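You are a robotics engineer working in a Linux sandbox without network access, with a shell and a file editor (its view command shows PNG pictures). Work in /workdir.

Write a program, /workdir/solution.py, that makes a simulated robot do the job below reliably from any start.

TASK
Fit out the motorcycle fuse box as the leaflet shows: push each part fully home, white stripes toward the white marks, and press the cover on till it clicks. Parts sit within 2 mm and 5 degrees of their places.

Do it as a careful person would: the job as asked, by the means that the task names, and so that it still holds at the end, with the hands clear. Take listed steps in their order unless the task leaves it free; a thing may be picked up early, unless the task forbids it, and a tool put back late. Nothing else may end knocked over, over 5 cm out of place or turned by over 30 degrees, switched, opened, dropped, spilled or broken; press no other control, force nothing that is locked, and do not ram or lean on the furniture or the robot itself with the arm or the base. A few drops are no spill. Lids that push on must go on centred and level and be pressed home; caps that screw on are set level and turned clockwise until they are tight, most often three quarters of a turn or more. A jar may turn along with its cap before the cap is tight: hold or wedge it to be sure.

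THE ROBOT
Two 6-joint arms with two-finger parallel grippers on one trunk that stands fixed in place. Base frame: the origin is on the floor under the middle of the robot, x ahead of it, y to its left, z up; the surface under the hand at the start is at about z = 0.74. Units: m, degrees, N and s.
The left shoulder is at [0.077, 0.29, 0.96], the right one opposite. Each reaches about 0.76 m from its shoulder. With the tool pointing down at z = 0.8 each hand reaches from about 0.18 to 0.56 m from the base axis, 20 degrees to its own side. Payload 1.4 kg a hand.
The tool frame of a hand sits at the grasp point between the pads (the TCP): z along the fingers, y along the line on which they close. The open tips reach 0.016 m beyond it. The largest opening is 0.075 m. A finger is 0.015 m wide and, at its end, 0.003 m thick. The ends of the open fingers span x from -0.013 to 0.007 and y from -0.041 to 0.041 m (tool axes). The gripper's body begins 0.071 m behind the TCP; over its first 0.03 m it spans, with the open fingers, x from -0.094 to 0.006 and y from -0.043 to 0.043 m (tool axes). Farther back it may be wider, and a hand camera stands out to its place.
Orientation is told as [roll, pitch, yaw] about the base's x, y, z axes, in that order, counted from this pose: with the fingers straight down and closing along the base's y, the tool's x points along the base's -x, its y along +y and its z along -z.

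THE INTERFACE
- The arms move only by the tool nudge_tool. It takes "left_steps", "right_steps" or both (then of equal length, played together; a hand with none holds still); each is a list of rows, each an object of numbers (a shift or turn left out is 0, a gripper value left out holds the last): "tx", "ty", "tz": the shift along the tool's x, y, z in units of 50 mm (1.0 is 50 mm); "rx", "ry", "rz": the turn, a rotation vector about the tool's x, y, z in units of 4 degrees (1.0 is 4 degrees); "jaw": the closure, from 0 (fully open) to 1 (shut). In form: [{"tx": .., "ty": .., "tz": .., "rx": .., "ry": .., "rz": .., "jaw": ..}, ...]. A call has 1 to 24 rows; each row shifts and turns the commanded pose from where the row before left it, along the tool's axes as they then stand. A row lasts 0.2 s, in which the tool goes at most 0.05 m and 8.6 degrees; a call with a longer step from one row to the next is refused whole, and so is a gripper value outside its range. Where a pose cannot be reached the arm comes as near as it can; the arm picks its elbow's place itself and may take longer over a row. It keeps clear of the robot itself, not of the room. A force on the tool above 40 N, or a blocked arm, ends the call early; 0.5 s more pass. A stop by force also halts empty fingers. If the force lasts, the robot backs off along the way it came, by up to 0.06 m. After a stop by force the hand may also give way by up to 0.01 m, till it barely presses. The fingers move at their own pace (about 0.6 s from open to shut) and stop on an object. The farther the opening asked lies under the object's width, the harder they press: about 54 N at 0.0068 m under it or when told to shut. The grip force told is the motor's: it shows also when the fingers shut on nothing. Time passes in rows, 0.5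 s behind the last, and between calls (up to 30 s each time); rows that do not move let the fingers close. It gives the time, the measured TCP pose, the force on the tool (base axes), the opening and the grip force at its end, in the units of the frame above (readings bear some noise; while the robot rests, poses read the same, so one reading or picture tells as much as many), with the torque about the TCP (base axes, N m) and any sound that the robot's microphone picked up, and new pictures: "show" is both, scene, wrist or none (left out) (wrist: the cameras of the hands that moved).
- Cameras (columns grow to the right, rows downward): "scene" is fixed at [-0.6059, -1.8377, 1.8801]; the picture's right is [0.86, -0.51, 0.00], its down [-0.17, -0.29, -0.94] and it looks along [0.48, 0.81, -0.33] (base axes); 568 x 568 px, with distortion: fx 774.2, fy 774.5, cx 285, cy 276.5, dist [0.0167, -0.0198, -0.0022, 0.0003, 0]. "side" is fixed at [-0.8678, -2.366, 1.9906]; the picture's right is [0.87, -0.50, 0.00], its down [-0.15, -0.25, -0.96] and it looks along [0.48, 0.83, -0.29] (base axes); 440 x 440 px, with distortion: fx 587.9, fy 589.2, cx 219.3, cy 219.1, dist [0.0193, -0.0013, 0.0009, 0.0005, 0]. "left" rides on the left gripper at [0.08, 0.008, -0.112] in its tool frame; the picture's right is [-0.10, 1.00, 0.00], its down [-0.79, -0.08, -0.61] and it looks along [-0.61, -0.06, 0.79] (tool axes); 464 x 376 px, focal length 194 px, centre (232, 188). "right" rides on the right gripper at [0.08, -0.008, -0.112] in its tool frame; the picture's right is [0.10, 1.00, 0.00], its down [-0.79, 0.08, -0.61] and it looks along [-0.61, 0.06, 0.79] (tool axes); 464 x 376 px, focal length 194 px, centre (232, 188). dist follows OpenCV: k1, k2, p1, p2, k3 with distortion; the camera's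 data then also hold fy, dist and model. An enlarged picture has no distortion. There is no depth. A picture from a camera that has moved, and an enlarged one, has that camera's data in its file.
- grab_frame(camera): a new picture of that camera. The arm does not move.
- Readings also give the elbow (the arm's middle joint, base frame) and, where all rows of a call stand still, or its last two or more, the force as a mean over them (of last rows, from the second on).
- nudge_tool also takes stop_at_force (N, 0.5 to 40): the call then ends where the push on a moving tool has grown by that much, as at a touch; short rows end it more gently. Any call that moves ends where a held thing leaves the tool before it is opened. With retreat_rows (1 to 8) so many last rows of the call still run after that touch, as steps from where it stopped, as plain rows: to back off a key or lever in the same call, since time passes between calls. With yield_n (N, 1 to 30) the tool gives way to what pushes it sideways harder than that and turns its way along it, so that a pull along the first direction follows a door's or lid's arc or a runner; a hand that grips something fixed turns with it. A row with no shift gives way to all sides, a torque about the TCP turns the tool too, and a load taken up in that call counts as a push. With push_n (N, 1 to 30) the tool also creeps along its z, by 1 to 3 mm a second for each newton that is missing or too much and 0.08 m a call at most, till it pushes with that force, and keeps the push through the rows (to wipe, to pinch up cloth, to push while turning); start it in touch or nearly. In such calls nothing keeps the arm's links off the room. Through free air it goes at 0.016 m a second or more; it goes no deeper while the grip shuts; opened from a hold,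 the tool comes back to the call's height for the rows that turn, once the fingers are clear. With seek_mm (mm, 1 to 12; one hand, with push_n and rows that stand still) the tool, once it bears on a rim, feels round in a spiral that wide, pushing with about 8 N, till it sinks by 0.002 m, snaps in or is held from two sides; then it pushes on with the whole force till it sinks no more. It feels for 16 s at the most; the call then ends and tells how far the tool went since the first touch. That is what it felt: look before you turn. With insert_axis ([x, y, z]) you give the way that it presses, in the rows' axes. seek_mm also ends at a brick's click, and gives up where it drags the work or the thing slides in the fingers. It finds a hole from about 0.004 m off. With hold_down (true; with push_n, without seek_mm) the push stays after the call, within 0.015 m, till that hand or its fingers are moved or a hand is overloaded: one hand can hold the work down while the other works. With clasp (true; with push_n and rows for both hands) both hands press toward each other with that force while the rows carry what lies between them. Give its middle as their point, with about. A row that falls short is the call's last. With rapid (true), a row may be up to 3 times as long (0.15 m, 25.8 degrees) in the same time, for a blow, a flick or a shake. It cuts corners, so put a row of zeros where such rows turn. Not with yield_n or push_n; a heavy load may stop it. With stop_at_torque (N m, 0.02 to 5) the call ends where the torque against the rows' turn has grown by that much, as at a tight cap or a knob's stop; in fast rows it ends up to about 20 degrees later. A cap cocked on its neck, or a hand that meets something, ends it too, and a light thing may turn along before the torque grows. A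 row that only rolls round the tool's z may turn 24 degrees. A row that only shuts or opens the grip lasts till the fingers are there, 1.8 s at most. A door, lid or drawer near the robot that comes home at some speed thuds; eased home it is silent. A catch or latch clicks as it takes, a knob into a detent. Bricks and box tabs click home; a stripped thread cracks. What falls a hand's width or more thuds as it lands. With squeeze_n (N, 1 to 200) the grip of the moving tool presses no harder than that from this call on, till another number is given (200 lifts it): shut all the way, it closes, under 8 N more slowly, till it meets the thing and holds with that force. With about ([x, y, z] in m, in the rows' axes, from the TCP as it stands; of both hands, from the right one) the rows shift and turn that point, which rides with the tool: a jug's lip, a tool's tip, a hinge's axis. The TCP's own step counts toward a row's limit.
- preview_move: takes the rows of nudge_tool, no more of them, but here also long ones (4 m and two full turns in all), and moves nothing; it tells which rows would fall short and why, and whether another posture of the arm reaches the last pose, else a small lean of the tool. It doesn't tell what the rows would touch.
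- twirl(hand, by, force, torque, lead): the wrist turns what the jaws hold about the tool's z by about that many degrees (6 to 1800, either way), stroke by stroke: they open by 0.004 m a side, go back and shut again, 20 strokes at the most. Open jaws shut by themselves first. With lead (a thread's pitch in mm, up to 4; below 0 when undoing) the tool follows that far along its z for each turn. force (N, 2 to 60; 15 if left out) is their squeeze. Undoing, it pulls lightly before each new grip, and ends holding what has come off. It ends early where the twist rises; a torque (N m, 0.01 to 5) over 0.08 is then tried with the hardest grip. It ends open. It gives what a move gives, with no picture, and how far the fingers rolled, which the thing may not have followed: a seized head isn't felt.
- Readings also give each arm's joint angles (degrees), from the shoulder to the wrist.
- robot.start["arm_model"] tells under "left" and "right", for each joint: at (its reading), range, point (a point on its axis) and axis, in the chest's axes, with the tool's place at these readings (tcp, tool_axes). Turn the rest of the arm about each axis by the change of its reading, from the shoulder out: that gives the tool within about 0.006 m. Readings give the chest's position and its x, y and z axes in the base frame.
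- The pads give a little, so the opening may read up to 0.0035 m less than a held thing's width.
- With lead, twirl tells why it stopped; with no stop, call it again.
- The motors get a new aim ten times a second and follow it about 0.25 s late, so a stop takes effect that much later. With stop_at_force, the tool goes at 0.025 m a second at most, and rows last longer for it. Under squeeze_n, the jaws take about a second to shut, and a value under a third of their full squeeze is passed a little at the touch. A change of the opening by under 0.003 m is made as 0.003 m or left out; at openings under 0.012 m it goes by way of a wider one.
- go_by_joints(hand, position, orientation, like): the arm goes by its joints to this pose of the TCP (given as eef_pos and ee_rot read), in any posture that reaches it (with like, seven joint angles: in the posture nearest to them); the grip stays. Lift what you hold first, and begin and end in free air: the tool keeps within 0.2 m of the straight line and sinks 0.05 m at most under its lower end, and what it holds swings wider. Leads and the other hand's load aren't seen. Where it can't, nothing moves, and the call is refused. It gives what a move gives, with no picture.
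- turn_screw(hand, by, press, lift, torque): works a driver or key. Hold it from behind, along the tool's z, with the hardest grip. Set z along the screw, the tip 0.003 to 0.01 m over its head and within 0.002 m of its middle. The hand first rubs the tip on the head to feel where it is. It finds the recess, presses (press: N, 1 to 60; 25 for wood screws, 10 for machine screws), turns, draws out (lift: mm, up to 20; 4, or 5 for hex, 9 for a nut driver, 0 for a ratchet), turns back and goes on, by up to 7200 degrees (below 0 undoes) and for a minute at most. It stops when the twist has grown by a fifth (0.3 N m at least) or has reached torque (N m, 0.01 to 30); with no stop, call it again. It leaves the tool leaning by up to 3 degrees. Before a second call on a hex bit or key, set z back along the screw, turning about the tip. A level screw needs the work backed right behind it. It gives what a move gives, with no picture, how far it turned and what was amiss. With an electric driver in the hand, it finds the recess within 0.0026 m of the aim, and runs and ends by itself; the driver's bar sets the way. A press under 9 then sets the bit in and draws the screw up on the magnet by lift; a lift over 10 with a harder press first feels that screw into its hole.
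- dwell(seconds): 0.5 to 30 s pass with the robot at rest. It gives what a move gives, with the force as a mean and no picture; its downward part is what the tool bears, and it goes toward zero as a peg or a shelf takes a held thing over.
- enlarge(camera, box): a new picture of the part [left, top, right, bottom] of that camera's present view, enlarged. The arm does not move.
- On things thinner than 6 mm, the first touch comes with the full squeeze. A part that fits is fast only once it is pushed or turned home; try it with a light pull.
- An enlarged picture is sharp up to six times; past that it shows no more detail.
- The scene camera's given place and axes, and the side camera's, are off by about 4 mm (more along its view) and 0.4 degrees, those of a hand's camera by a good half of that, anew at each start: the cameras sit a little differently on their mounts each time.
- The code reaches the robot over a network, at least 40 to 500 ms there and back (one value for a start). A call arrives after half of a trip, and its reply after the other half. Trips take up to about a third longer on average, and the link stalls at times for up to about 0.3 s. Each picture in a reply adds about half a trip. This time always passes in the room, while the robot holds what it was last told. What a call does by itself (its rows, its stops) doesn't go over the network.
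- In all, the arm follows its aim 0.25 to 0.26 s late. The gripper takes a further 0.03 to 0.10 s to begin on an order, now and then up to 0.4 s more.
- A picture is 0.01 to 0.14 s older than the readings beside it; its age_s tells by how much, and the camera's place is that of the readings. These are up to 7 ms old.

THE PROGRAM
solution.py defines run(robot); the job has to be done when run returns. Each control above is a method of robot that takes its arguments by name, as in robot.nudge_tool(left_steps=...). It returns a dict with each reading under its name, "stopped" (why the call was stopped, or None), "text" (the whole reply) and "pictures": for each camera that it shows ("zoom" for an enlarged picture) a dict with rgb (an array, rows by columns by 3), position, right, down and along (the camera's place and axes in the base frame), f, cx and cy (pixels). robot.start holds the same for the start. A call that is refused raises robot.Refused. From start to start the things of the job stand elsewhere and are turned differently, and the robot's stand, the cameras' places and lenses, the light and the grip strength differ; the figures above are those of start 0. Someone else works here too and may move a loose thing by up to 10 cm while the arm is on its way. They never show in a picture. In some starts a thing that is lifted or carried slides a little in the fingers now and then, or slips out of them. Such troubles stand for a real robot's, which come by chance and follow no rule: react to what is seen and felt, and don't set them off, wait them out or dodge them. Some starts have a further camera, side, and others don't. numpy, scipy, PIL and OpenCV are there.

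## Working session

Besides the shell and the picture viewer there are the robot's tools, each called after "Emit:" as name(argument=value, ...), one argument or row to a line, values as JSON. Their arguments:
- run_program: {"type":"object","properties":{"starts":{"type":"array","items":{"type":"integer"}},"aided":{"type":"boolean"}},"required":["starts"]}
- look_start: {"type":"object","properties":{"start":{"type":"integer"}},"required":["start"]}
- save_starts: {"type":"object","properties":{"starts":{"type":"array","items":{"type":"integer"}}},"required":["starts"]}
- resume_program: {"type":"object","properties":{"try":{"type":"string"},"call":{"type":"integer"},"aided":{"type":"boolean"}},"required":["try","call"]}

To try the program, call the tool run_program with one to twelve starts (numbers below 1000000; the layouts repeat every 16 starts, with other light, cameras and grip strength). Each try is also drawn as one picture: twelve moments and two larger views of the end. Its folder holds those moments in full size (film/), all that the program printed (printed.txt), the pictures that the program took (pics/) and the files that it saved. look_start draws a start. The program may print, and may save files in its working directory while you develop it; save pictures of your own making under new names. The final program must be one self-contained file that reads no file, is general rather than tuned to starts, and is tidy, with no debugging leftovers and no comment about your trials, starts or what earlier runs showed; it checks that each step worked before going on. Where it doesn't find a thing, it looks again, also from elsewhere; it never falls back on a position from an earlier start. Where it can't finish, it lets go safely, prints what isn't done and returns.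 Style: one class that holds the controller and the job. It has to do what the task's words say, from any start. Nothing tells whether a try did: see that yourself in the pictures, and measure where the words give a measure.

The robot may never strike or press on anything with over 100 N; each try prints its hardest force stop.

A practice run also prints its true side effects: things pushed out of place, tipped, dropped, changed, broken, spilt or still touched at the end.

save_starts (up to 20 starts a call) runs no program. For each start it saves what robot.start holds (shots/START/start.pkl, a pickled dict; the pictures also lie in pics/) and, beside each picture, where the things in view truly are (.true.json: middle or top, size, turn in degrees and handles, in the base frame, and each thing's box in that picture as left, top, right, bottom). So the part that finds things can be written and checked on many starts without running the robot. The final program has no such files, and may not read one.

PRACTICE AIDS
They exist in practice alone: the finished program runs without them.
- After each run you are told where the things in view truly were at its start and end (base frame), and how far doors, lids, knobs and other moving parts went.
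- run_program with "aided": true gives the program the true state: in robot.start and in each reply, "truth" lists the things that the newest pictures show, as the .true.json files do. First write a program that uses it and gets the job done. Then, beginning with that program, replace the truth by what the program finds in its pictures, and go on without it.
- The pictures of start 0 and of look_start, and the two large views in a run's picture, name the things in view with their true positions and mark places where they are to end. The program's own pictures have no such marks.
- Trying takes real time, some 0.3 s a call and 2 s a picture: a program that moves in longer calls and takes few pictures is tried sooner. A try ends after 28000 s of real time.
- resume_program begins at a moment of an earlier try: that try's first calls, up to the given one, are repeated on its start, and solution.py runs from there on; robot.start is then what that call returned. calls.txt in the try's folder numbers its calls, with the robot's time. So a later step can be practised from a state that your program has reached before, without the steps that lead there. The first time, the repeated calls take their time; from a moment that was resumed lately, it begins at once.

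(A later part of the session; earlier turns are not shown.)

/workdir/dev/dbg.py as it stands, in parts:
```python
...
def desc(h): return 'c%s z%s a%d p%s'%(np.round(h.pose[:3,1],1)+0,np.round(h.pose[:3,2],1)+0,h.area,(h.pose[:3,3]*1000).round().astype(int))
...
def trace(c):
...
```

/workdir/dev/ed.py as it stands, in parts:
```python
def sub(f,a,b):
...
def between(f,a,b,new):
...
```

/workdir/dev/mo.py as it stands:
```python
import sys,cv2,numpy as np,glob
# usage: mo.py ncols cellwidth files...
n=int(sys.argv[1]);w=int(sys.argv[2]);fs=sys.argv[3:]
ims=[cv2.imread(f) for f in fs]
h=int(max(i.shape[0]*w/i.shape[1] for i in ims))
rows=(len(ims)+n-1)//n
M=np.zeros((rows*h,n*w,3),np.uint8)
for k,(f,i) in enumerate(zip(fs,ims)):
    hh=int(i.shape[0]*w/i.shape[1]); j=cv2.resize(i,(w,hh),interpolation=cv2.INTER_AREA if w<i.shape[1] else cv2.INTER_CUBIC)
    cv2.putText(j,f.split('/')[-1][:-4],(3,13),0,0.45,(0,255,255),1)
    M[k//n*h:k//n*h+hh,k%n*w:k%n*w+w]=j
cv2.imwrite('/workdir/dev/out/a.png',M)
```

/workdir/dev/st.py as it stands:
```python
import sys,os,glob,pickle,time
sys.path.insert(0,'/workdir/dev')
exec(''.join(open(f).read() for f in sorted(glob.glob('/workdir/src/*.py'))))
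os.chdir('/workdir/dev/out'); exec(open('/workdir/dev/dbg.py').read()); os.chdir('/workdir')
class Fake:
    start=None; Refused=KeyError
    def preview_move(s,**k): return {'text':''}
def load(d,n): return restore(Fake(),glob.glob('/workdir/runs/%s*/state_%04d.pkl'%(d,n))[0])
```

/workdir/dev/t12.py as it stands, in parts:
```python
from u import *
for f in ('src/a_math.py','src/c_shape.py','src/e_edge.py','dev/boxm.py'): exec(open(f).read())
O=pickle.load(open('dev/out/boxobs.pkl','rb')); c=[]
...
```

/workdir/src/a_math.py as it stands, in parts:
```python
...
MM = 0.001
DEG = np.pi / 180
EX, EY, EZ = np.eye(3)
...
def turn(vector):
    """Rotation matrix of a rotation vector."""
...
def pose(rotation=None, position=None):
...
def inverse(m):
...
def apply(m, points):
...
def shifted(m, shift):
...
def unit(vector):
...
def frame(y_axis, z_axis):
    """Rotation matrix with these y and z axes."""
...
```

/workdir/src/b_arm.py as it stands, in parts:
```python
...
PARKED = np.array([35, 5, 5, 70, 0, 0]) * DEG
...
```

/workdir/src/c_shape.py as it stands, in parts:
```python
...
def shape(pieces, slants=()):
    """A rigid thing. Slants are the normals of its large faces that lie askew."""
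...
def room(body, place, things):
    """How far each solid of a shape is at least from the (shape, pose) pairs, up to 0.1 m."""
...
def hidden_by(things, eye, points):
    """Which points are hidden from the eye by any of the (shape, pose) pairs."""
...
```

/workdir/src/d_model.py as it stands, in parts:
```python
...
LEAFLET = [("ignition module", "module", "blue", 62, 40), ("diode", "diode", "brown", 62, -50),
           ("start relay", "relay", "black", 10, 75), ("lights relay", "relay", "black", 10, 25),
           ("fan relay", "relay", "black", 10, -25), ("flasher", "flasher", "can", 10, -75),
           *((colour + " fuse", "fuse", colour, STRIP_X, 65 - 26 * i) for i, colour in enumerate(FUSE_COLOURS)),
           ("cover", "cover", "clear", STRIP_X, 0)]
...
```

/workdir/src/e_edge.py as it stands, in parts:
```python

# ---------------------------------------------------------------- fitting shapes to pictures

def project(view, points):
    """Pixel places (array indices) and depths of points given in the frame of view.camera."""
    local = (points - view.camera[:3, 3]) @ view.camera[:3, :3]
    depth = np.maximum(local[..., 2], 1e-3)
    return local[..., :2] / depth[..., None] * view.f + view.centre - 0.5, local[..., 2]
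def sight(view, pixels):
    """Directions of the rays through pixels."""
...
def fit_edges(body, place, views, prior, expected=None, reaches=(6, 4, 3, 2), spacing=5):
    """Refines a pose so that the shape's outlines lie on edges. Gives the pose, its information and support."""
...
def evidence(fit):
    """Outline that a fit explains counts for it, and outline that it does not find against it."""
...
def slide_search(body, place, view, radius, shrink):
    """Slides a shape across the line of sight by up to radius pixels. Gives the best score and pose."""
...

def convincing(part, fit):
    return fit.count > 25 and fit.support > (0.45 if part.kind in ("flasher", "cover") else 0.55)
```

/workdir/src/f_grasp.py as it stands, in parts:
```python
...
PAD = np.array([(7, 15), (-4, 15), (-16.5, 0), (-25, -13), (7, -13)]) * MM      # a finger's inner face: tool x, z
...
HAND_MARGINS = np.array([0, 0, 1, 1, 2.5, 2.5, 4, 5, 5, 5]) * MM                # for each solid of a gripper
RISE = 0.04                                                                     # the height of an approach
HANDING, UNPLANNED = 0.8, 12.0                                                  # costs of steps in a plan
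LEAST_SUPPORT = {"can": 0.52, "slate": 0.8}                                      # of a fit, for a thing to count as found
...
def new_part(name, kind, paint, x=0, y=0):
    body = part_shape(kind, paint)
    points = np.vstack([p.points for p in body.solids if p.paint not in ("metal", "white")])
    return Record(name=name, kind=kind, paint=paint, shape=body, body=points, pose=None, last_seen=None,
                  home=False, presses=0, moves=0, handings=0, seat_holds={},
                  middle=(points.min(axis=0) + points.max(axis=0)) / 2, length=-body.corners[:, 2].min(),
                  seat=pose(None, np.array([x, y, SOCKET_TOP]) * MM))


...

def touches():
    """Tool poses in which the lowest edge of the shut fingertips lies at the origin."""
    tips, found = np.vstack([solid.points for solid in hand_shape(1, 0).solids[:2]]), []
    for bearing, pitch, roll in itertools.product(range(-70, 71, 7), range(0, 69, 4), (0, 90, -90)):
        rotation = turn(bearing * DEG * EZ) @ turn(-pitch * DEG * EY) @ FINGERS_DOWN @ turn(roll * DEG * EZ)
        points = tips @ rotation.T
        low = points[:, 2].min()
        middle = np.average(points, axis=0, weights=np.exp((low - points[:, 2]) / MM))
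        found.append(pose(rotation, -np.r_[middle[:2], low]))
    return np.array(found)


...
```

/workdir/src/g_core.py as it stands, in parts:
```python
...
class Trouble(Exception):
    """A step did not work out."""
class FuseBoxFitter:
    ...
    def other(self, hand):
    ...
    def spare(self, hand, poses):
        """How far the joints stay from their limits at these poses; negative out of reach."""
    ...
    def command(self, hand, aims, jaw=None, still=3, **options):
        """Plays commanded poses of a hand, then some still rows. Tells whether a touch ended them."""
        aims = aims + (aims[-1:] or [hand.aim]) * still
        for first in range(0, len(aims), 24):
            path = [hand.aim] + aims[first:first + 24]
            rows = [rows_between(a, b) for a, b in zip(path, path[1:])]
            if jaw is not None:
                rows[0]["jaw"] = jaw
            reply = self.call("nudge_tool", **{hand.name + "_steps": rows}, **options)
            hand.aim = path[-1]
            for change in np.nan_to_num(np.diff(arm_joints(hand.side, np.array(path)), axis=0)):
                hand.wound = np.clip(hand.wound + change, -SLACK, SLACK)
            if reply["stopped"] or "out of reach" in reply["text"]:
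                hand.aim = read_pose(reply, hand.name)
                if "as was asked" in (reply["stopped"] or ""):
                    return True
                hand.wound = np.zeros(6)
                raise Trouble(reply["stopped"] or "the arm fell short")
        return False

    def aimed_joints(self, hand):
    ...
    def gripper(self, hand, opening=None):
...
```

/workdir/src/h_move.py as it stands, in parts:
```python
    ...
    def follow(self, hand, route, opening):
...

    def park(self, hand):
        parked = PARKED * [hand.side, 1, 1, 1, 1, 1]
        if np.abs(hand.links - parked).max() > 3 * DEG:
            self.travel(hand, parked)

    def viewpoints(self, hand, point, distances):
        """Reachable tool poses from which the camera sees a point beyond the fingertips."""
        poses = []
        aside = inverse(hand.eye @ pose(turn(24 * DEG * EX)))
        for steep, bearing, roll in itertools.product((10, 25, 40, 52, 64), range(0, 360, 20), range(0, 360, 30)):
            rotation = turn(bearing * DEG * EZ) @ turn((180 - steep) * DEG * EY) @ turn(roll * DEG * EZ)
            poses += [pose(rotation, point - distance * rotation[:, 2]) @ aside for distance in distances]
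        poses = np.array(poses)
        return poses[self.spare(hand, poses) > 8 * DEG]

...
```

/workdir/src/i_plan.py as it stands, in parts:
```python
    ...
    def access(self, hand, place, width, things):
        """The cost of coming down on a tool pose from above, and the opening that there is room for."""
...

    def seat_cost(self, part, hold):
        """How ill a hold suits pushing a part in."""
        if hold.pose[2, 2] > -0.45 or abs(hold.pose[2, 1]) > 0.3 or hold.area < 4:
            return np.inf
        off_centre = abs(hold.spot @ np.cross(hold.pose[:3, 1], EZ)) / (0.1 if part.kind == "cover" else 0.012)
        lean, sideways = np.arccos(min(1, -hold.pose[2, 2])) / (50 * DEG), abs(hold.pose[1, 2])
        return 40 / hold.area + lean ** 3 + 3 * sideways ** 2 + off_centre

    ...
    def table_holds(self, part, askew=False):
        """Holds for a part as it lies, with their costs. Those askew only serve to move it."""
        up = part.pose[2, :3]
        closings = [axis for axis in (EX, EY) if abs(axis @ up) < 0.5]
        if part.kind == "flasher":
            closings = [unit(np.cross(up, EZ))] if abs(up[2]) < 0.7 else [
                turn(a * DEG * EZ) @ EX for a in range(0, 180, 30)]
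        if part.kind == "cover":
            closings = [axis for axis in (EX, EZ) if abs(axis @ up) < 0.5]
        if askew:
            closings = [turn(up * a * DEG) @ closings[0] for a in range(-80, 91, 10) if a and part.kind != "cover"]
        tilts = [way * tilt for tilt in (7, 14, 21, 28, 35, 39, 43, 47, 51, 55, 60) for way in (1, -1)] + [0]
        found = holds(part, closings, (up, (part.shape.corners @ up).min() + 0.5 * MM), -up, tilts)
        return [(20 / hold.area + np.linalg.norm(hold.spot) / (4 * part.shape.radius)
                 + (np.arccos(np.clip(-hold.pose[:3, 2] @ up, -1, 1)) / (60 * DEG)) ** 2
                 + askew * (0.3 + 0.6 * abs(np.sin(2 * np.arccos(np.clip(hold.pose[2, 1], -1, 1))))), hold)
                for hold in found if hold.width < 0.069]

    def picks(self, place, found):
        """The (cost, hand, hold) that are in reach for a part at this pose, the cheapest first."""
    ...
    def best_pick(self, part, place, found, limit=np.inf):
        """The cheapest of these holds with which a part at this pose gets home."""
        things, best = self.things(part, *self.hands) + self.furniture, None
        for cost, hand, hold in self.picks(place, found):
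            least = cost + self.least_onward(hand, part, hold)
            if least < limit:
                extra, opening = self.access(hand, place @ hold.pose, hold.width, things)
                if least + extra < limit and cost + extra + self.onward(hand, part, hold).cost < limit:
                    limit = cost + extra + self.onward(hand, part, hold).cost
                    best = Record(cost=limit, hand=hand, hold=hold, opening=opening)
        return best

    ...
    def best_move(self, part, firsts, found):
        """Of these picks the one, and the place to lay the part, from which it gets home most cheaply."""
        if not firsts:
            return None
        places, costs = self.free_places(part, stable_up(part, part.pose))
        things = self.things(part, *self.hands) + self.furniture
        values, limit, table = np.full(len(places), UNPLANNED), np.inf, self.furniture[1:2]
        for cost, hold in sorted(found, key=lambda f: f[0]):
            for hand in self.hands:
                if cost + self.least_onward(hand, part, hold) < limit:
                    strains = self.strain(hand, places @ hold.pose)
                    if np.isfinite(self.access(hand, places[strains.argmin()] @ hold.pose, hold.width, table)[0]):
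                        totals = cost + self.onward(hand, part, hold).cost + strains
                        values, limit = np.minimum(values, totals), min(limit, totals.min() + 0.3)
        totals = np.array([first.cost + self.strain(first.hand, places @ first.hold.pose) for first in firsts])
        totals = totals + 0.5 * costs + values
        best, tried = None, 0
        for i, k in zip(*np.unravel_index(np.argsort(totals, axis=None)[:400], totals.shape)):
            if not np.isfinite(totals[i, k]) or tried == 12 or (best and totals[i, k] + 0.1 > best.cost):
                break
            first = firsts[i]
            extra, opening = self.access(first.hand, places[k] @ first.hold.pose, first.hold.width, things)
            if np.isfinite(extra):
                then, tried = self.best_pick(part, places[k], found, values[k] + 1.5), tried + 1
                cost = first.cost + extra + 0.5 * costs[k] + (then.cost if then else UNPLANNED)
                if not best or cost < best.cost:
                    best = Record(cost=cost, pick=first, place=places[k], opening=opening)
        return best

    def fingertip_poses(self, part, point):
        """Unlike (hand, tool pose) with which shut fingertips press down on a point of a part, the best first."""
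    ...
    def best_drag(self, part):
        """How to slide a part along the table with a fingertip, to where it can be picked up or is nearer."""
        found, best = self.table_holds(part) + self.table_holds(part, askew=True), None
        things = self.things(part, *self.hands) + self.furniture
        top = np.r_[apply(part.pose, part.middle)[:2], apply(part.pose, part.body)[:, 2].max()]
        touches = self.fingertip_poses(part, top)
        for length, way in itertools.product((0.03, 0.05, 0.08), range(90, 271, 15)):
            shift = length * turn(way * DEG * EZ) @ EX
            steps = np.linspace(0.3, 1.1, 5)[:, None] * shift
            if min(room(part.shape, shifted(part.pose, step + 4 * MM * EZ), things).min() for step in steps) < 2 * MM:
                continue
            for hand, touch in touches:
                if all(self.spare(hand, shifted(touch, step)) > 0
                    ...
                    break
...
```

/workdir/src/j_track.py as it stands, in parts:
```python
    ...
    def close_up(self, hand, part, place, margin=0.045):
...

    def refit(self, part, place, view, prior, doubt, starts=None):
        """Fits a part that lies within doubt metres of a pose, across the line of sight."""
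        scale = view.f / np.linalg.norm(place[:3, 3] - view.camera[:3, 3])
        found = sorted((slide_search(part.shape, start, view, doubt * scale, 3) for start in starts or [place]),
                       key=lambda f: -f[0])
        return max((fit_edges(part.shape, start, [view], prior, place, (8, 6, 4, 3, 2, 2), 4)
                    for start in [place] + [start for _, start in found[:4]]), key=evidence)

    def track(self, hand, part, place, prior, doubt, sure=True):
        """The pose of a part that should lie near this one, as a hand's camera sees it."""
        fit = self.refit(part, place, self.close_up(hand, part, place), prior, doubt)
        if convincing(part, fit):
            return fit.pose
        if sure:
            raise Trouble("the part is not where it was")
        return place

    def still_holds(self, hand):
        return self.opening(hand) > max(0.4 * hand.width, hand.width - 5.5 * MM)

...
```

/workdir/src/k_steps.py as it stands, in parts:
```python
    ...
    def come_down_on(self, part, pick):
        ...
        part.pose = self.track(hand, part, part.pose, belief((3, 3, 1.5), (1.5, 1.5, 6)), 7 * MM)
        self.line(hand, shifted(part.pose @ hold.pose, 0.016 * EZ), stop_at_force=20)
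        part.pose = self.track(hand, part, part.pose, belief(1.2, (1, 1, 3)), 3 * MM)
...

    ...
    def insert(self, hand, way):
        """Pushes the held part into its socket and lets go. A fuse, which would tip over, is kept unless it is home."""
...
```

View /workdir/runs/033_start105/film.png

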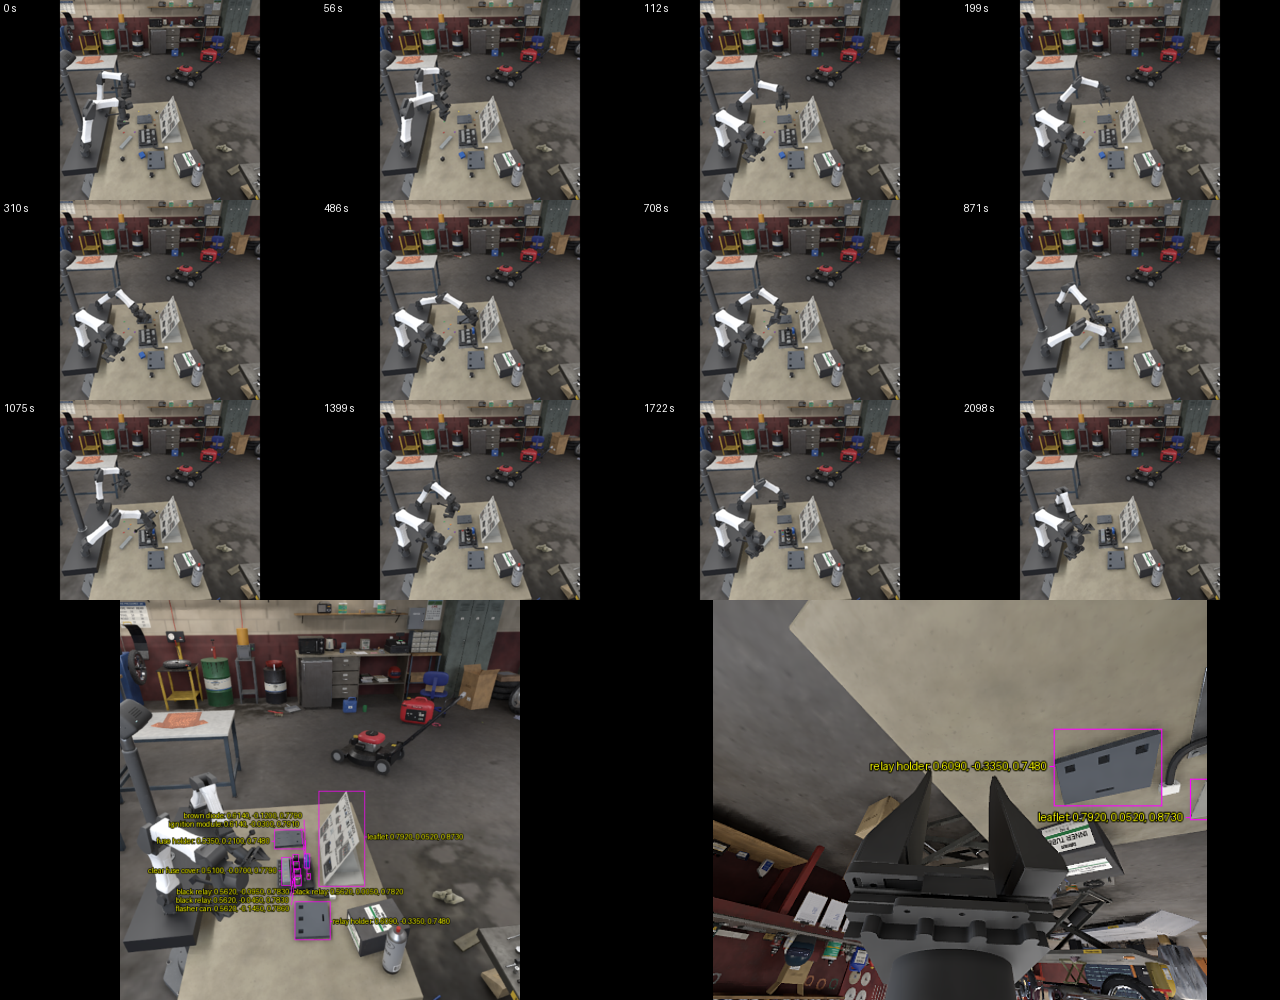

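```bash
cd /workdir; cat > dev/t40.py <<'E'
from st import *
import re
parts={l[0]:new_part(*l) for l in LEAFLET}
def cover(part,place):
    pts=apply(inverse(place),part.shape.corners); out=[]
    for way in (1,-1):
        r=way*pts[:,1]; ends=pts[r>r.max()-0.8*MM][:,[0,2]]/MM
        s=np.vstack([np.linspace(a,b,7) for a in ends for b in ends])
        out.append(max(cv2.pointPolygonTest((PAD/MM).astype(np.float32),(float(x),float(z)),True) for x,z in s))
    return np.round(out,1)
for f in sorted(glob.glob('runs/03[03]*/trace.txt')):
    L=[l for l in open(f) if l[0] in '>!']
    for a,b in zip(L,L[1:]):
        m=re.match(r'> pick_up @(\d+) (.*) (left|right) c\[(.*?)\] z\[(.*?)\] a(\d+) p\[(.*?)\] (\S+)',a)
        if m:
            c,z,p=[np.array(m[k].split(),float) for k in (4,5,7)]
            if abs(c[2])>0.1:
                part=parts[m[2]]; ang=np.round(np.degrees(np.arctan2(c[2],np.hypot(*c[:2])))/10)*10; h=unit(c*(1,1,0)+1e-9); c=h*np.cos(ang*DEG)+EZ*np.sin(ang*DEG)
                z=unit(z-c*(c@z))
                print(f[9:17],m[1],m[2][:8],'ang',ang,'a',m[6],cover(part,pose(frame(c,z),p*MM)),'OK' if b[0]=='>' else b.split(m[2])[-1][:50].strip())
E
cd dev; OMP_NUM_THREADS=1 python3 t40.py
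```

```text
start72/ 198 diode ang 10.0 a 15 [0.2 -11.1] OK
start72/ 223 fan rela ang 90.0 a 313 [10.5 8.1] OK
start100 169 flasher ang -90.0 a 176 [1.4 8.4] OK
start100 200 purple f ang -80.0 a 20 [1.1 -4.5] OK
start101 195 blue fus ang -90.0 a 17 [1.2 2.1] OK
start102 166 purple f ang -90.0 a 19 [0.8 2.1] OK
start102 197 orange f ang -90.0 a 16 [0.9 2.2] OK
start102 226 fan rela ang 40.0 a 239 [-5.4 -17.7] the fingers missed the part bring_out/move/pick_u
start102 245 fan rela ang 40.0 a 92 [-5.1 -19.8] the fingers missed the part bring_out/move/pick_u
start102 326 fan rela ang 70.0 a 36 [-19.3 -15.2] stopped in row 8 (right hand): the held thing lef
start102 613 fan rela ang 60.0 a 142 [-12.1 -11.9] stopped in row 5 (right hand): the force on the t
start102 652 fan rela ang 50.0 a 55 [-14.8 -19.9] stopped in row 7 (right hand): the force on the t
start103 153 lights r ang -90.0 a 289 [7.3 10.3] OK
start103 184 purple f ang -80.0 a 18 [0 -0.9] stopped in row 1 (left hand): the held thing left
start103 208 purple f ang 90.0 a 19 [2.5 1.1] OK
start105 175 blue fus ang 90.0 a 37 [3.8 1.4] OK
start105 207 orange f ang -50.0 a 19 [-0.8 0.8] the part is not where it was bring_out/move/pick_
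start105 217 orange f ang 90.0 a 19 [2.2 0.9] OK
start106 181 diode ang 90.0 a 68 [4.5 2.4] OK
start106 1357 purple f ang -30.0 a 42 [-0.1 3.1] OK
start107 191 orange f ang -80.0 a 19 [0.9 -4.4] OK
start107 263 diode ang -60.0 a 138 [4.1 6.8] OK
start107 890 blue fus ang 10.0 a 18 [3 -2.5] OK
start111 187 orange f ang 80.0 a 17 [1.3 2.4] stopped in row 4 (left hand): the held thing left
start111 208 orange f ang 10.0 a 17 [0.8 -0.6] OK
start111 236 blue fus ang -60.0 a 18 [-1.9 -2.3] OK
start111 264 ignition ang -90.0 a 288 [5.3 9.6] OK
start111 294 fan rela ang -10.0 a 56 [-1.5 -18.8] OK
start97/ 207 purple f ang 90.0 a 25 [2.9 1.2] OK
start97/ 236 start re ang -90.0 a 381 [9.5 10.4] OK
start98/ 189 orange f ang -70.0 a 37 [-0.4 1.9] OK
start98/ 247 yellow f ang 50.0 a 18 [-0.3 -0.9] the part is not where it was bring_out/move/pick_
start98/ 259 yellow f ang 20.0 a 17 [1.4 1.6] the part is not where it was bring_out/move/pick_
start98/ 271 yellow f ang 40.0 a 18 [-1.9 -5.5] the part is not where it was bring_out/move/pick_
start98/ 283 yellow f ang 60.0 a 18 [0.1 1] the part is not where it was bring_out/move/pick_
start98/ 291 ignition ang -80.0 a 299 [-3.1 -35.3] OK
start98/ 1196 yellow f ang 40.0 a 18 [1 -2.5] OK
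start99/ 195 purple f ang 80.0 a 19 [1 -2.5] OK
start99/ 226 red fuse ang 70.0 a 19 [-5.9 -1.1] OK
```

```bash
cd /workdir; F=""; for s in 98 105 109 111; do for d in $(grep -B1 'not where it was.*come_down_on' runs/033_start$s/trace.txt | grep -o '^  d[0-9]*'); do F="$F $(ls runs/033_start$s/${d}_*)"; done; grep -B1 'not where it was.*come_down_on' runs/033_start$s/trace.txt | grep '^  d'; done; python3 dev/mo.py 4 320 $F
```

```text
  d037 track s0.00 n0 [-0.6 0.5 -1.4 0 0 0]
  d040 track s0.84 n19 [0 0.7 -0.5 -0.2 -0.2 -0.1]
  d043 track s0.00 n0 [0 0 0 0 0 0]
  d046 track s0.00 n0 [0 0 0 0 0 0]
  d134 track s0.39 n189 [1.5 -3.4 0.2 0 0.3 -0.4]
  d031 track s0.08 n131 [-4.1 1.5 0.1 0 0 -1.6]
  d032 track s0.00 n0 [0 0 0 0 0 0]
  d205 track s0.03 n152 [0.2 0.1 0 0 0 -0.2]
```

View /workdir/dev/out/a.png

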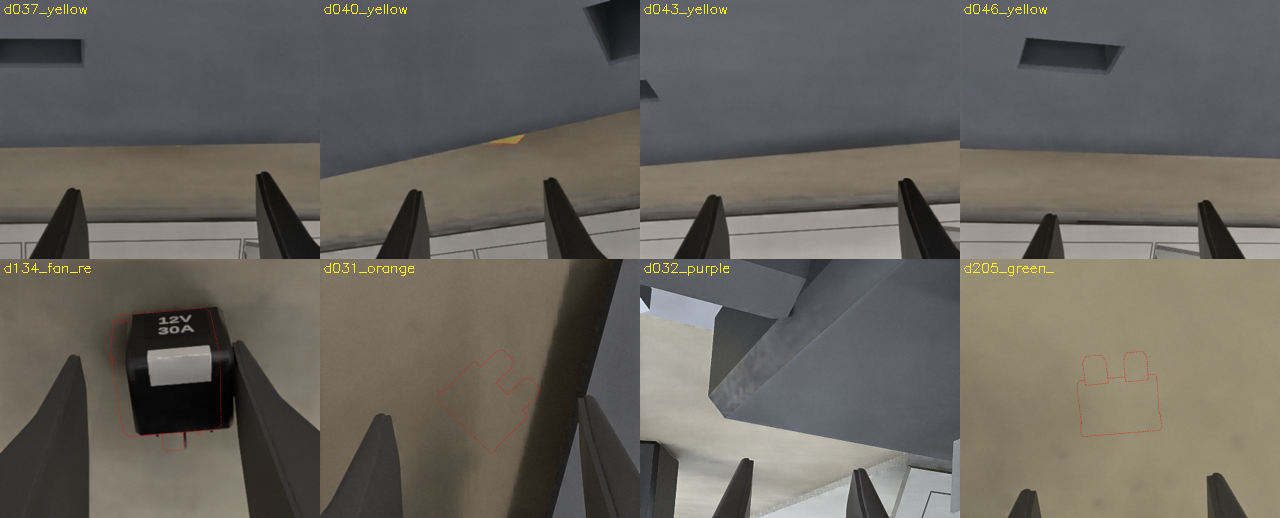

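```bash
cd /workdir; cat > dev/t41.py <<'E'
from st import *
c=load('033_start100',261)
print([ (h.name,None if h.pose is None else (h.pose[:3,3]*1000).round()) for h in c.holders], c.box.pose[:3,3])
c0=load('033_start100',140); p=c.parts[0]; p.pose=c0.parts[0].pose; print(p.pose)
for askew in (False,True):
    f=c.table_holds(p,askew); pk=c.picks(p.pose,f); print(askew,len(f),len(pk))
    things=c.things(p,*c.hands)+c.furniture
    out=[]
    for cost,hand,hold in pk:
        g=[ (room(c.gripper(hand,hold.width+5*MM),p.pose@hold.pose,[t])-HAND_MARGINS).min() for t in things]
        out.append((min(g),int(np.argmin(g)),cost,hand.name,desc(hold),c.spare(hand,shifted(p.pose@hold.pose,RISE*EZ))/DEG))
    out.sort(key=lambda o:-o[0])
    for o in out[:5]: print(round(o[0]*1000,1),*o[1:])
top=np.r_[apply(p.pose,p.middle)[:2],apply(p.pose,p.body)[:,2].max()]
print(top,len(c.fingertip_poses(p,top)))
print([round(room(p.shape,p.pose,[t]).min()*1000,1) for t in things])
E
cd dev; OMP_NUM_THREADS=1 python3 t41.py; cd ../runs/033_start100; python3 ../../dev/mo.py 3 420 d020* d023* d024*
```

```text
[('relay holder', array([610, -365, 739])), ('fuse holder', array([590, 200, 738]))] [0.61 -0.08 0.74]
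[[0.23 -0.9 -0.36 0.69]
 [0.48 0.43 -0.77 -0.25]
 [0.85 0 0.53 0.75]
 [0 0 0 1]]
False 811 17
-6.4 2 1.3289063860620585 right c[0 1 0] z[0 0 -1] a90 p[14  0 37] -0.6982539830085854
-6.4 2 1.2938712048768566 right c[0 1 0] z[0 0 -1] a111 p[11  0 43] 0.9454806049805075
-6.4 2 1.3303558902478414 right c[0 1 0] z[0 0 -1] a95 p[ 7  0 48] 2.3392330429966934
-6.5 2 1.6609172312145868 right c[0 1 0] z[0 0 -1] a38 p[ 4  0 54] 3.5294293186289067
-13.0 2 1.1752453993372838 right c[0 1 0] z[0 0 -1] a236 p[ 9  0 34] 0.11160028004366343
True 15346 1348
24.8 2 1.5318449178262958 right c[0.1 1 -0.1] z[-0.2 -0.1 -1] a68 p[ 6  4 54] 11.056328140369686
24.8 2 1.4130341514876794 right c[0.1 1 -0.1] z[-0.3 -0.1 -1] a72 p[ 7  4 54] 0.23855507482577687
23.9 0 1.378743786766432 right c[0.1 1 -0.1] z[-0.2 -0.1 -1] a127 p[10  3 48] 7.934589283470981
23.3 0 1.2759270051894909 right c[0.1 1 -0.1] z[-0.3 -0.1 -1] a129 p[11  3 48] -5.531745764280983
22.3 2 1.6452022317837731 right c[0.2 0.9 -0.3] z[-0.2 -0.3 -0.9] a85 p[ 6  9 55] 28.501601064185632
[0.69 -0.26 0.78] 4
[np.float64(-3.0), np.float64(100.0), np.float64(3.4), np.float64(100.0), np.float64(100.0), np.float64(100.0), np.float64(100.0), np.float64(100.0), np.float64(100.0), np.float64(100.0), np.float64(100.0), np.float64(100.0), np.float64(100.0), np.float64(100.0), np.float64(100.0), np.float64(100.0), np.float64(100.0), np.float64(2.4), np.float64(100.0)]
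```

View /workdir/dev/out/a.png

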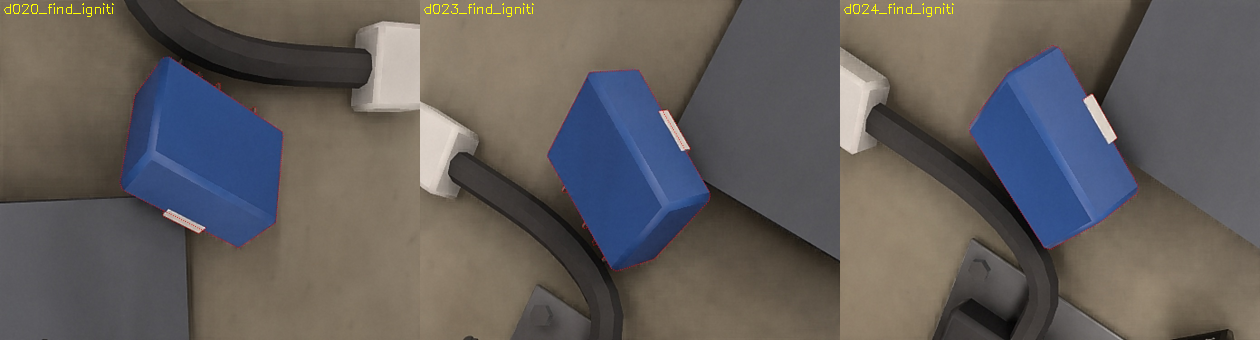

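```bash
cd /workdir; cat > dev/t42.py <<'E'
import re,glob,sys,numpy as np
rows=[]
for f in sorted(glob.glob('runs/%s*/trace.txt'%sys.argv[1])):
    name=None; last=None; ent=None; inb=False
    for l in open(f):
        if l.startswith('## call'): name=' '.join(l.split()[3:-2])
        if l.startswith('> insert'): ent=None; ins=True; snap=False; hold=l[14:].strip()[:48]
        if l.startswith('> touch'): ins=False
        if l.startswith('  over [') : last=np.array(l[8:-2].split(),float)
        if 'ins' in dir() and ins:
            if l.startswith('  bear') and ent is None: ent=last
            if 'snap' in l: snap=True
            if l.startswith('> seat') or l.startswith('!!'):
                rows.append((f[14:17],name,ent,snap,last,hold)); ins=False
print('failed entries / cover')
for r in rows:
    if r[2] is not None and (not r[3] or r[1]=='cover'): print(r[0],r[1][:6],r[2],r[3],r[4][:5] if r[1]=='cover' else r[5])
for kind in ('module','diode','relay','flasher','fuse','cover'):
    A=np.array([r[4] for r in rows if r[3] and kind in r[1]]); E=np.array([r[2] for r in rows if r[3] and kind in r[1] and r[2] is not None])
    print(kind,len(A),'after mean',A.mean(0).round(1),'sd',A.std(0).round(1),'z max',np.sort(A[:,2])[-3:],'| entry sd',E.std(0).round(1)[:3],'z',E[:,2].mean().round(1),E[:,2].max())
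E
python3 dev/t42.py 033
```

```text
failed entries / cover
100 fan re [-0.9  6.8 -0.3  1.4 -1.   0.9] False left c[0 1 0] z[0.8 0 -0.6] a123 p[-3  0 29] 2.8
100 green  [-0.6  0.   6.3 -1.3 -2.   0.7] False left c[0 1 -0.1] z[0.6 -0.1 -0.8] a46 p[-11   0 
100 cover [ 0.1 -2.6  5.2 -2.2 -1.3 -0.3] False [ 0.1  2.1  4.2 -2.1 -0.1]
100 cover [-0.1 -0.5  4.2 -0.4  0.9 -0.2] False [-0.3 -0.2  2.  -0.2 -0.1]
101 cover [ 0.1 -2.5  4.7  2.2 -0.1 -0.3] False [ 0.1 -2.4  4.9  2.1  0. ]
102 flashe [ 0.1  0.6  9.6 -0.7  0.   0.1] False right c[0.5 0.9 0] z[0.3 -0.2 -0.9] a153 p[-5  4
102 flashe [-0.4 -0.8  9.7  0.4  0.4  0.5] False right c[0.5 0.8 0] z[0.3 -0.2 -0.9] a177 p[-5  3
102 flashe [-1.3 -0.4  9.7  0.   0.1  0.7] False right c[0.6 0.8 0] z[0.3 -0.2 -0.9] a180 p[-5  3
102 flashe [ 0.5  0.   9.6  0.1 -0.2  1. ] False right c[0.6 0.8 0] z[0.4 -0.2 -0.9] a180 p[-5  3
102 flashe [ 1.2 -0.1  9.6 -0.3 -0.5 -0.1] False right c[0.6 0.8 0] z[0.3 -0.3 -0.9] a183 p[-5  4
102 flashe [ 1.2  0.8  9.8  0.5 -0.3  1.2] False right c[0.6 0.8 0] z[0.3 -0.2 -0.9] a179 p[-5  4
102 flashe [-0.7 -0.5 10.   0.2  0.4 -0.1] False right c[0.6 0.8 0] z[0.4 -0.2 -0.9] a171 p[-5  4
102 cover [ 0.6  0.4  3.2 -1.8 -0.9  0.2] True [ 0.2 -1.2  0.4 -0.4 -0.5]
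103 cover [-0.1  0.3  4.8  2.5  0.9  0.3] True [0.1 0.  0.7 0.  0.1]
105 fan re [ 0.7 -0.4  8.6  1.6 -0.9  0.5] False right c[1 0 0] z[0 0.6 -0.8] a478 p[-2 -1 16] 2.
105 fan re [-0.3  0.3  8.3  1.2  0.  -0.2] False right c[1 0 0] z[0 0.7 -0.8] a482 p[-2 -1 16] 2.
105 cover [ 0.2 -0.7  3.   0.4  0.4  0.4] True [ 0.2 -0.2  0.9  0.  -0.1]
106 blue f [-0.9  0.   6.2  1.  -0.2  0.3] False right c[0 1 0] z[0.3 0 -1] a28 p[-4 -2 25] 1.6 [
106 cover [ 0.5  0.2  3.3 -0.2 -1.1  0.2] False [ 0.1 -0.8  2.3  0.4 -0.2]
107 cover [ 0.7 -1.8  4.  -0.5 -0.9 -0.3] True [ 0.1 -0.3  1.   0.   0. ]
109 cover [-1.4 -0.2  7.3 -0.1  0.1 -0.2] False [-1.7 -0.5  6.9  0.4 -1.3]
109 cover [ 0.1  0.   3.4  0.4 -1.   0. ] True [ 0.6  0.1  0.   0.1 -2.8]
111 cover [ 0.6  0.   3.6 -0.7 -0.2 -0.2] False [ 0.   0.3  2.   0.  -0.3]
97/ cover [ 1.   0.2  2.9 -1.   0.6 -0.1] True [0.4 0.  0.6 0.  0.1]
98/ cover [-0.4  2.8  5.1 -2.2  1.   0.4] False [ 0.4  0.8  3.7 -2.  -0.2]
98/ cover [ 0.4  0.6  5.6  0.5 -0.4  0.6] False [ 0.2 -0.3  2.1  0.1 -0.7]
99/ flashe [-1.5 -0.9  8.7 -0.1  0.   0.2] False right c[0.2 1 0] z[0.5 -0.1 -0.9] a169 p[-5  0 3
99/ red fu [-0.5  0.7  5.7  0.5 -0.7  0.3] False right c[0 1 0] z[0.4 0 -0.9] a15 p[-7  0 26] 3.0
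99/ cover [ 0.4 -0.4  3.4  0.2 -1.7  0.2] True [-0.1 -2.1  1.2  0.3  0.6]
module 12 after mean [ 0.3  0.   1.4  0.1 -0.1 -0.1] sd [0.3 0.2 1.7 0.7 1.  0.3] z max [1.3 1.7 6.9] | entry sd [0.4 0.1 0.8] z 8.1 9.2
diode 12 after mean [ 0.1  0.1  0.2 -0.3  0.2  0. ] sd [0.3 0.1 0.2 0.6 0.4 0.2] z max [0.4 0.4 0.7] | entry sd [0.7 0.1 0.4] z 6.6 7.3
relay 35 after mean [ 0.1  0.   0.3  0.2 -0.1 -0.1] sd [0.2 0.2 1.2 0.8 1.1 0.5] z max [1.  1.  6.3] | entry sd [0.2 0.2 0.7] z 7.1 8.7
flasher 11 after mean [ 0.7 -0.2 -0.1 -0.1 -0.2  0.2] sd [0.4 0.1 0.6 0.5 0.4 0.3] z max [0.3 0.3 0.4] | entry sd [0.6 0.1 0.5] z 7.0 8.1
fuse 73 after mean [ 0.1  0.1  0.3  0.2 -0.1 -0.1] sd [0.2 0.2 0.6 0.8 0.4 0.2] z max [0.7 0.9 4.7] | entry sd [0.8 0.2 0.4] z 5.9 6.6
cover 7 after mean [ 0.2 -0.5  0.7 -0.  -0.4  0.1] sd [0.2 0.8 0.4 0.2 1.  0.2] z max [0.9 1.  1.2] | entry sd [0.4 0.7 0.6] z 3.5 4.8
```

```bash
cd /workdir; grep -h -o "heard[^']*" runs/03[0-3]*/trace.txt | sort | uniq -c; cat > /tmp/p1.py <<'E'
import sys; sys.path.insert(0,'dev')
from ed import *
# ---- core
sub('src/g_core.py','''        aims = aims + (aims[-1:] or [hand.aim]) * still
''','''        moving, aims = bool(aims), aims + (aims[-1:] or [hand.aim]) * still
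''')
sub('src/g_core.py','''                hand.wound = np.zeros(6)
                raise Trouble(reply["stopped"] or "the arm fell short")
''','''                hand.wound = np.zeros(6)
                if moving or reply["stopped"]:
                    raise Trouble(reply["stopped"] or "the arm fell short")
''')
# ---- parking
between('src/h_move.py','    def park(self, hand):','    def viewpoints(','''    def parked(self, hand):
        """Draws a hand back if its way is free. Tells whether it is back."""
        goal = PARKED * [hand.side, 1, 1, 1, 1, 1]
        if np.abs(hand.links - goal).max() < 3 * DEG:
            return True
        route = self.route(hand, goal, None)
        if route:
            self.follow(hand, route, None)
        return bool(route)

    def park(self, hand):
        """Draws a hand back, after the other one if that is in its way."""
        if not (self.parked(hand) or (self.parked(self.other(hand)) and self.parked(hand))):
            raise Trouble("there is no free way back")

''')
# ---- tracking
between('src/j_track.py','    def refit(','    def still_holds(','''    def refit(self, part, place, view, prior, doubt, starts=None):
        """Fits a part that lies within doubt metres of a pose, across the line of sight."""
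        scale = view.f / np.linalg.norm(place[:3, 3] - view.camera[:3, 3])
        found = sorted((slide_search(part.shape, start, view, doubt * scale, 3) for start in starts or [place]),
                       key=lambda f: -f[0])
        fit = max((fit_edges(part.shape, start, [view], prior, place, CLOSING_IN, 4)
                   for start in [place] + [start for _, start in found[:4]]), key=evidence)
        return best_roll(part, fit, view, prior) if part.kind == "flasher" else fit

    def track(self, hand, part, place, prior, doubt, sure=True):
        """The pose of a part that should lie near this one, as a hand's camera sees it unless it is hidden."""
        fit = self.refit(part, place, self.close_up(hand, part, place), prior, doubt)
        if convincing(part, fit):
            return fit.pose
        if sure and fit.count > FEW_EDGES:
            raise Trouble("the part is not where it was")
        return place

''')
sub('src/e_edge.py','''


def convincing(part, fit):
    return fit.count > 25 and fit.support > (0.45 if part.kind in ("flasher", "cover") else 0.55)
''','''

def convincing(part, fit):
    return fit.count > FEW_EDGES and fit.support > (0.45 if part.kind in ("flasher", "cover") else 0.55)


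def best_roll(part, fit, view, prior):
    """Refits a round part that may have rolled about its axis, where its stripe and blades show that it has."""
    starts = [fit.pose @ pose(turn(roll * DEG * EZ)) for roll in range(-72, 73, 8)]
    rolled = max((fit_edges(part.shape, start, [view], prior, reaches=CLOSING_IN[1:], spacing=4) for start in starts),
                 key=evidence)
    return rolled if evidence(rolled) > evidence(fit) + 4 else fit
''')
sub('src/e_edge.py','''# ---------------------------------------------------------------- fitting shapes to pictures
''','''# ---------------------------------------------------------------- fitting shapes to pictures

CLOSING_IN = (8, 6, 4, 3, 2, 2)     # how many pixels away edges are sought, round by round
FEW_EDGES = 25                      # a shape with no more outline points than this is as good as hidden

''')
# ---- holds
sub('src/f_grasp.py','''home=False, presses=0, moves=0, handings=0, seat_holds={},''','''home=False, presses=0, moves=0, handings=0, misses=0, seat_holds={},''')
sub('src/f_grasp.py','''def touches():''','''def wedging(part, hold):
    """How much a hold threatens to squeeze a part out: by how far in mm the pads miss its outermost corners."""
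    points, missed = apply(inverse(hold.pose), part.shape.corners) / MM, 0.0
    for reach in (points[:, 1], -points[:, 1]):
        ends = points[reach > reach.max() - 0.8][:, [0, 2]]
        marks = np.vstack([ends[:8], (ends[:8] + ends.mean(axis=0)) / 2, ends.mean(axis=0)])
        missed -= min(0, max(cv2.pointPolygonTest(np.float32(PAD / MM), tuple(mark), True) for mark in marks))
    return missed * abs(np.sin(2 * np.arccos(np.clip(hold.pose[2, 1], -1, 1))))


def touches():''')
sub('src/i_plan.py','''        return [(20 / hold.area + np.linalg.norm(hold.spot) / (4 * part.shape.radius)
                 + (np.arccos(np.clip(-hold.pose[:3, 2] @ up, -1, 1)) / (60 * DEG)) ** 2
                 + askew * (0.3 + 0.6 * abs(np.sin(2 * np.arccos(np.clip(hold.pose[2, 1], -1, 1))))), hold)
                for hold in found if hold.width < 0.069]
''','''        found = [(wedging(part, hold) if askew else 0, hold) for hold in found if hold.width < 0.069]
        return [(20 / hold.area + np.linalg.norm(hold.spot) / (4 * part.shape.radius) + 0.5 * askew + wedge / 5
                 + (np.arccos(np.clip(-hold.pose[:3, 2] @ up, -1, 1)) / (60 * DEG)) ** 2, hold)
                for wedge, hold in found if wedge < 14]
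''')
sub('src/i_plan.py','lean ** 3 + 3 * sideways ** 2','lean ** 3 + 6 * sideways ** 2')
sub('src/i_plan.py','''    def seat_cost(self, part, hold):''','''    def pick_access(self, hand, part, place, hold, things):
        """Like access, for a hold on a part at this pose, and dearer where the camera will not see the part."""
        cost, opening = self.access(hand, place @ hold.pose, hold.width, things)
        if np.isfinite(cost):
            eye, middle = (place @ hold.pose @ hand.eye)[:3, 3], apply(place, part.middle[None])
            cost += sum(0.7 * hidden_by(things, eye + rise * EZ, middle)[0] for rise in (RISE, NEAR))
        return cost, opening

    def seat_cost(self, part, hold):''')
sub('src/i_plan.py','''                extra, opening = self.access(hand, place @ hold.pose, hold.width, things)
                if least + extra''','''                extra, opening = self.pick_access(hand, part, place, hold, things)
                if least + extra''')
sub('src/i_plan.py','''                extra, opening = self.access(hand, place @ hold.pose, hold.width, things)
                if np.isfinite(extra):
                    firsts''','''                extra, opening = self.pick_access(hand, part, place, hold, things)
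                if np.isfinite(extra):
                    firsts''')
sub('src/f_grasp.py','''RISE = 0.04                                                                     # the height of an approach
''','''RISE, NEAR = 0.04, 0.016                                                        # heights of the looks on an approach
''')
sub('src/k_steps.py','shifted(part.pose @ hold.pose, 0.016 * EZ)','shifted(part.pose @ hold.pose, NEAR * EZ)')
sub('src/i_plan.py','''        """Of these picks the one, and the place to lay the part, from which it gets home most cheaply."""''','''        """Of these picks the one, and the place to lay the part flat if any, from which it gets home most cheaply."""''')
sub('src/i_plan.py','''                    best = Record(cost=cost, pick=first, place=places[k], opening=opening)
        return best
''','''                    best = Record(cost=cost, pick=first, place=places[k], opening=opening)
        return best or Record(cost=2 * UNPLANNED, pick=min(firsts, key=lambda first: first.cost), place=None)
''')
between('src/i_plan.py','        for length, way in itertools.product((0.03','            for hand, touch in touches:','''        start = room(part.shape, shifted(part.pose, 4 * MM * EZ), things).min()
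        for length, way in itertools.product((0.03, 0.05, 0.08), range(60, 301, 15)):
            shift = length * turn(way * DEG * EZ) @ EX
            steps = np.linspace(0.2, 1.1, 6)[:, None] * shift
            free = [room(part.shape, shifted(part.pose, step + 4 * MM * EZ), things + self.furniture[2:]).min()
                    for step in steps]
            if min(free) < min(start - MM, 2 * MM):
                continue
''')
E
cat dev/ed.py
```

```text
      6 heard: pop
    348 heard: snap
def sub(f,a,b):
    f='/workdir/'+f; s=open(f).read(); assert s.count(a)==1,(f,a,s.count(a)); open(f,'w').write(s.replace(a,b))
def between(f,a,b,new):
    f='/workdir/'+f; s=open(f).read(); i=s.index(a); j=s.index(b,i) if b else len(s); open(f,'w').write(s[:i]+new+s[j:])
```

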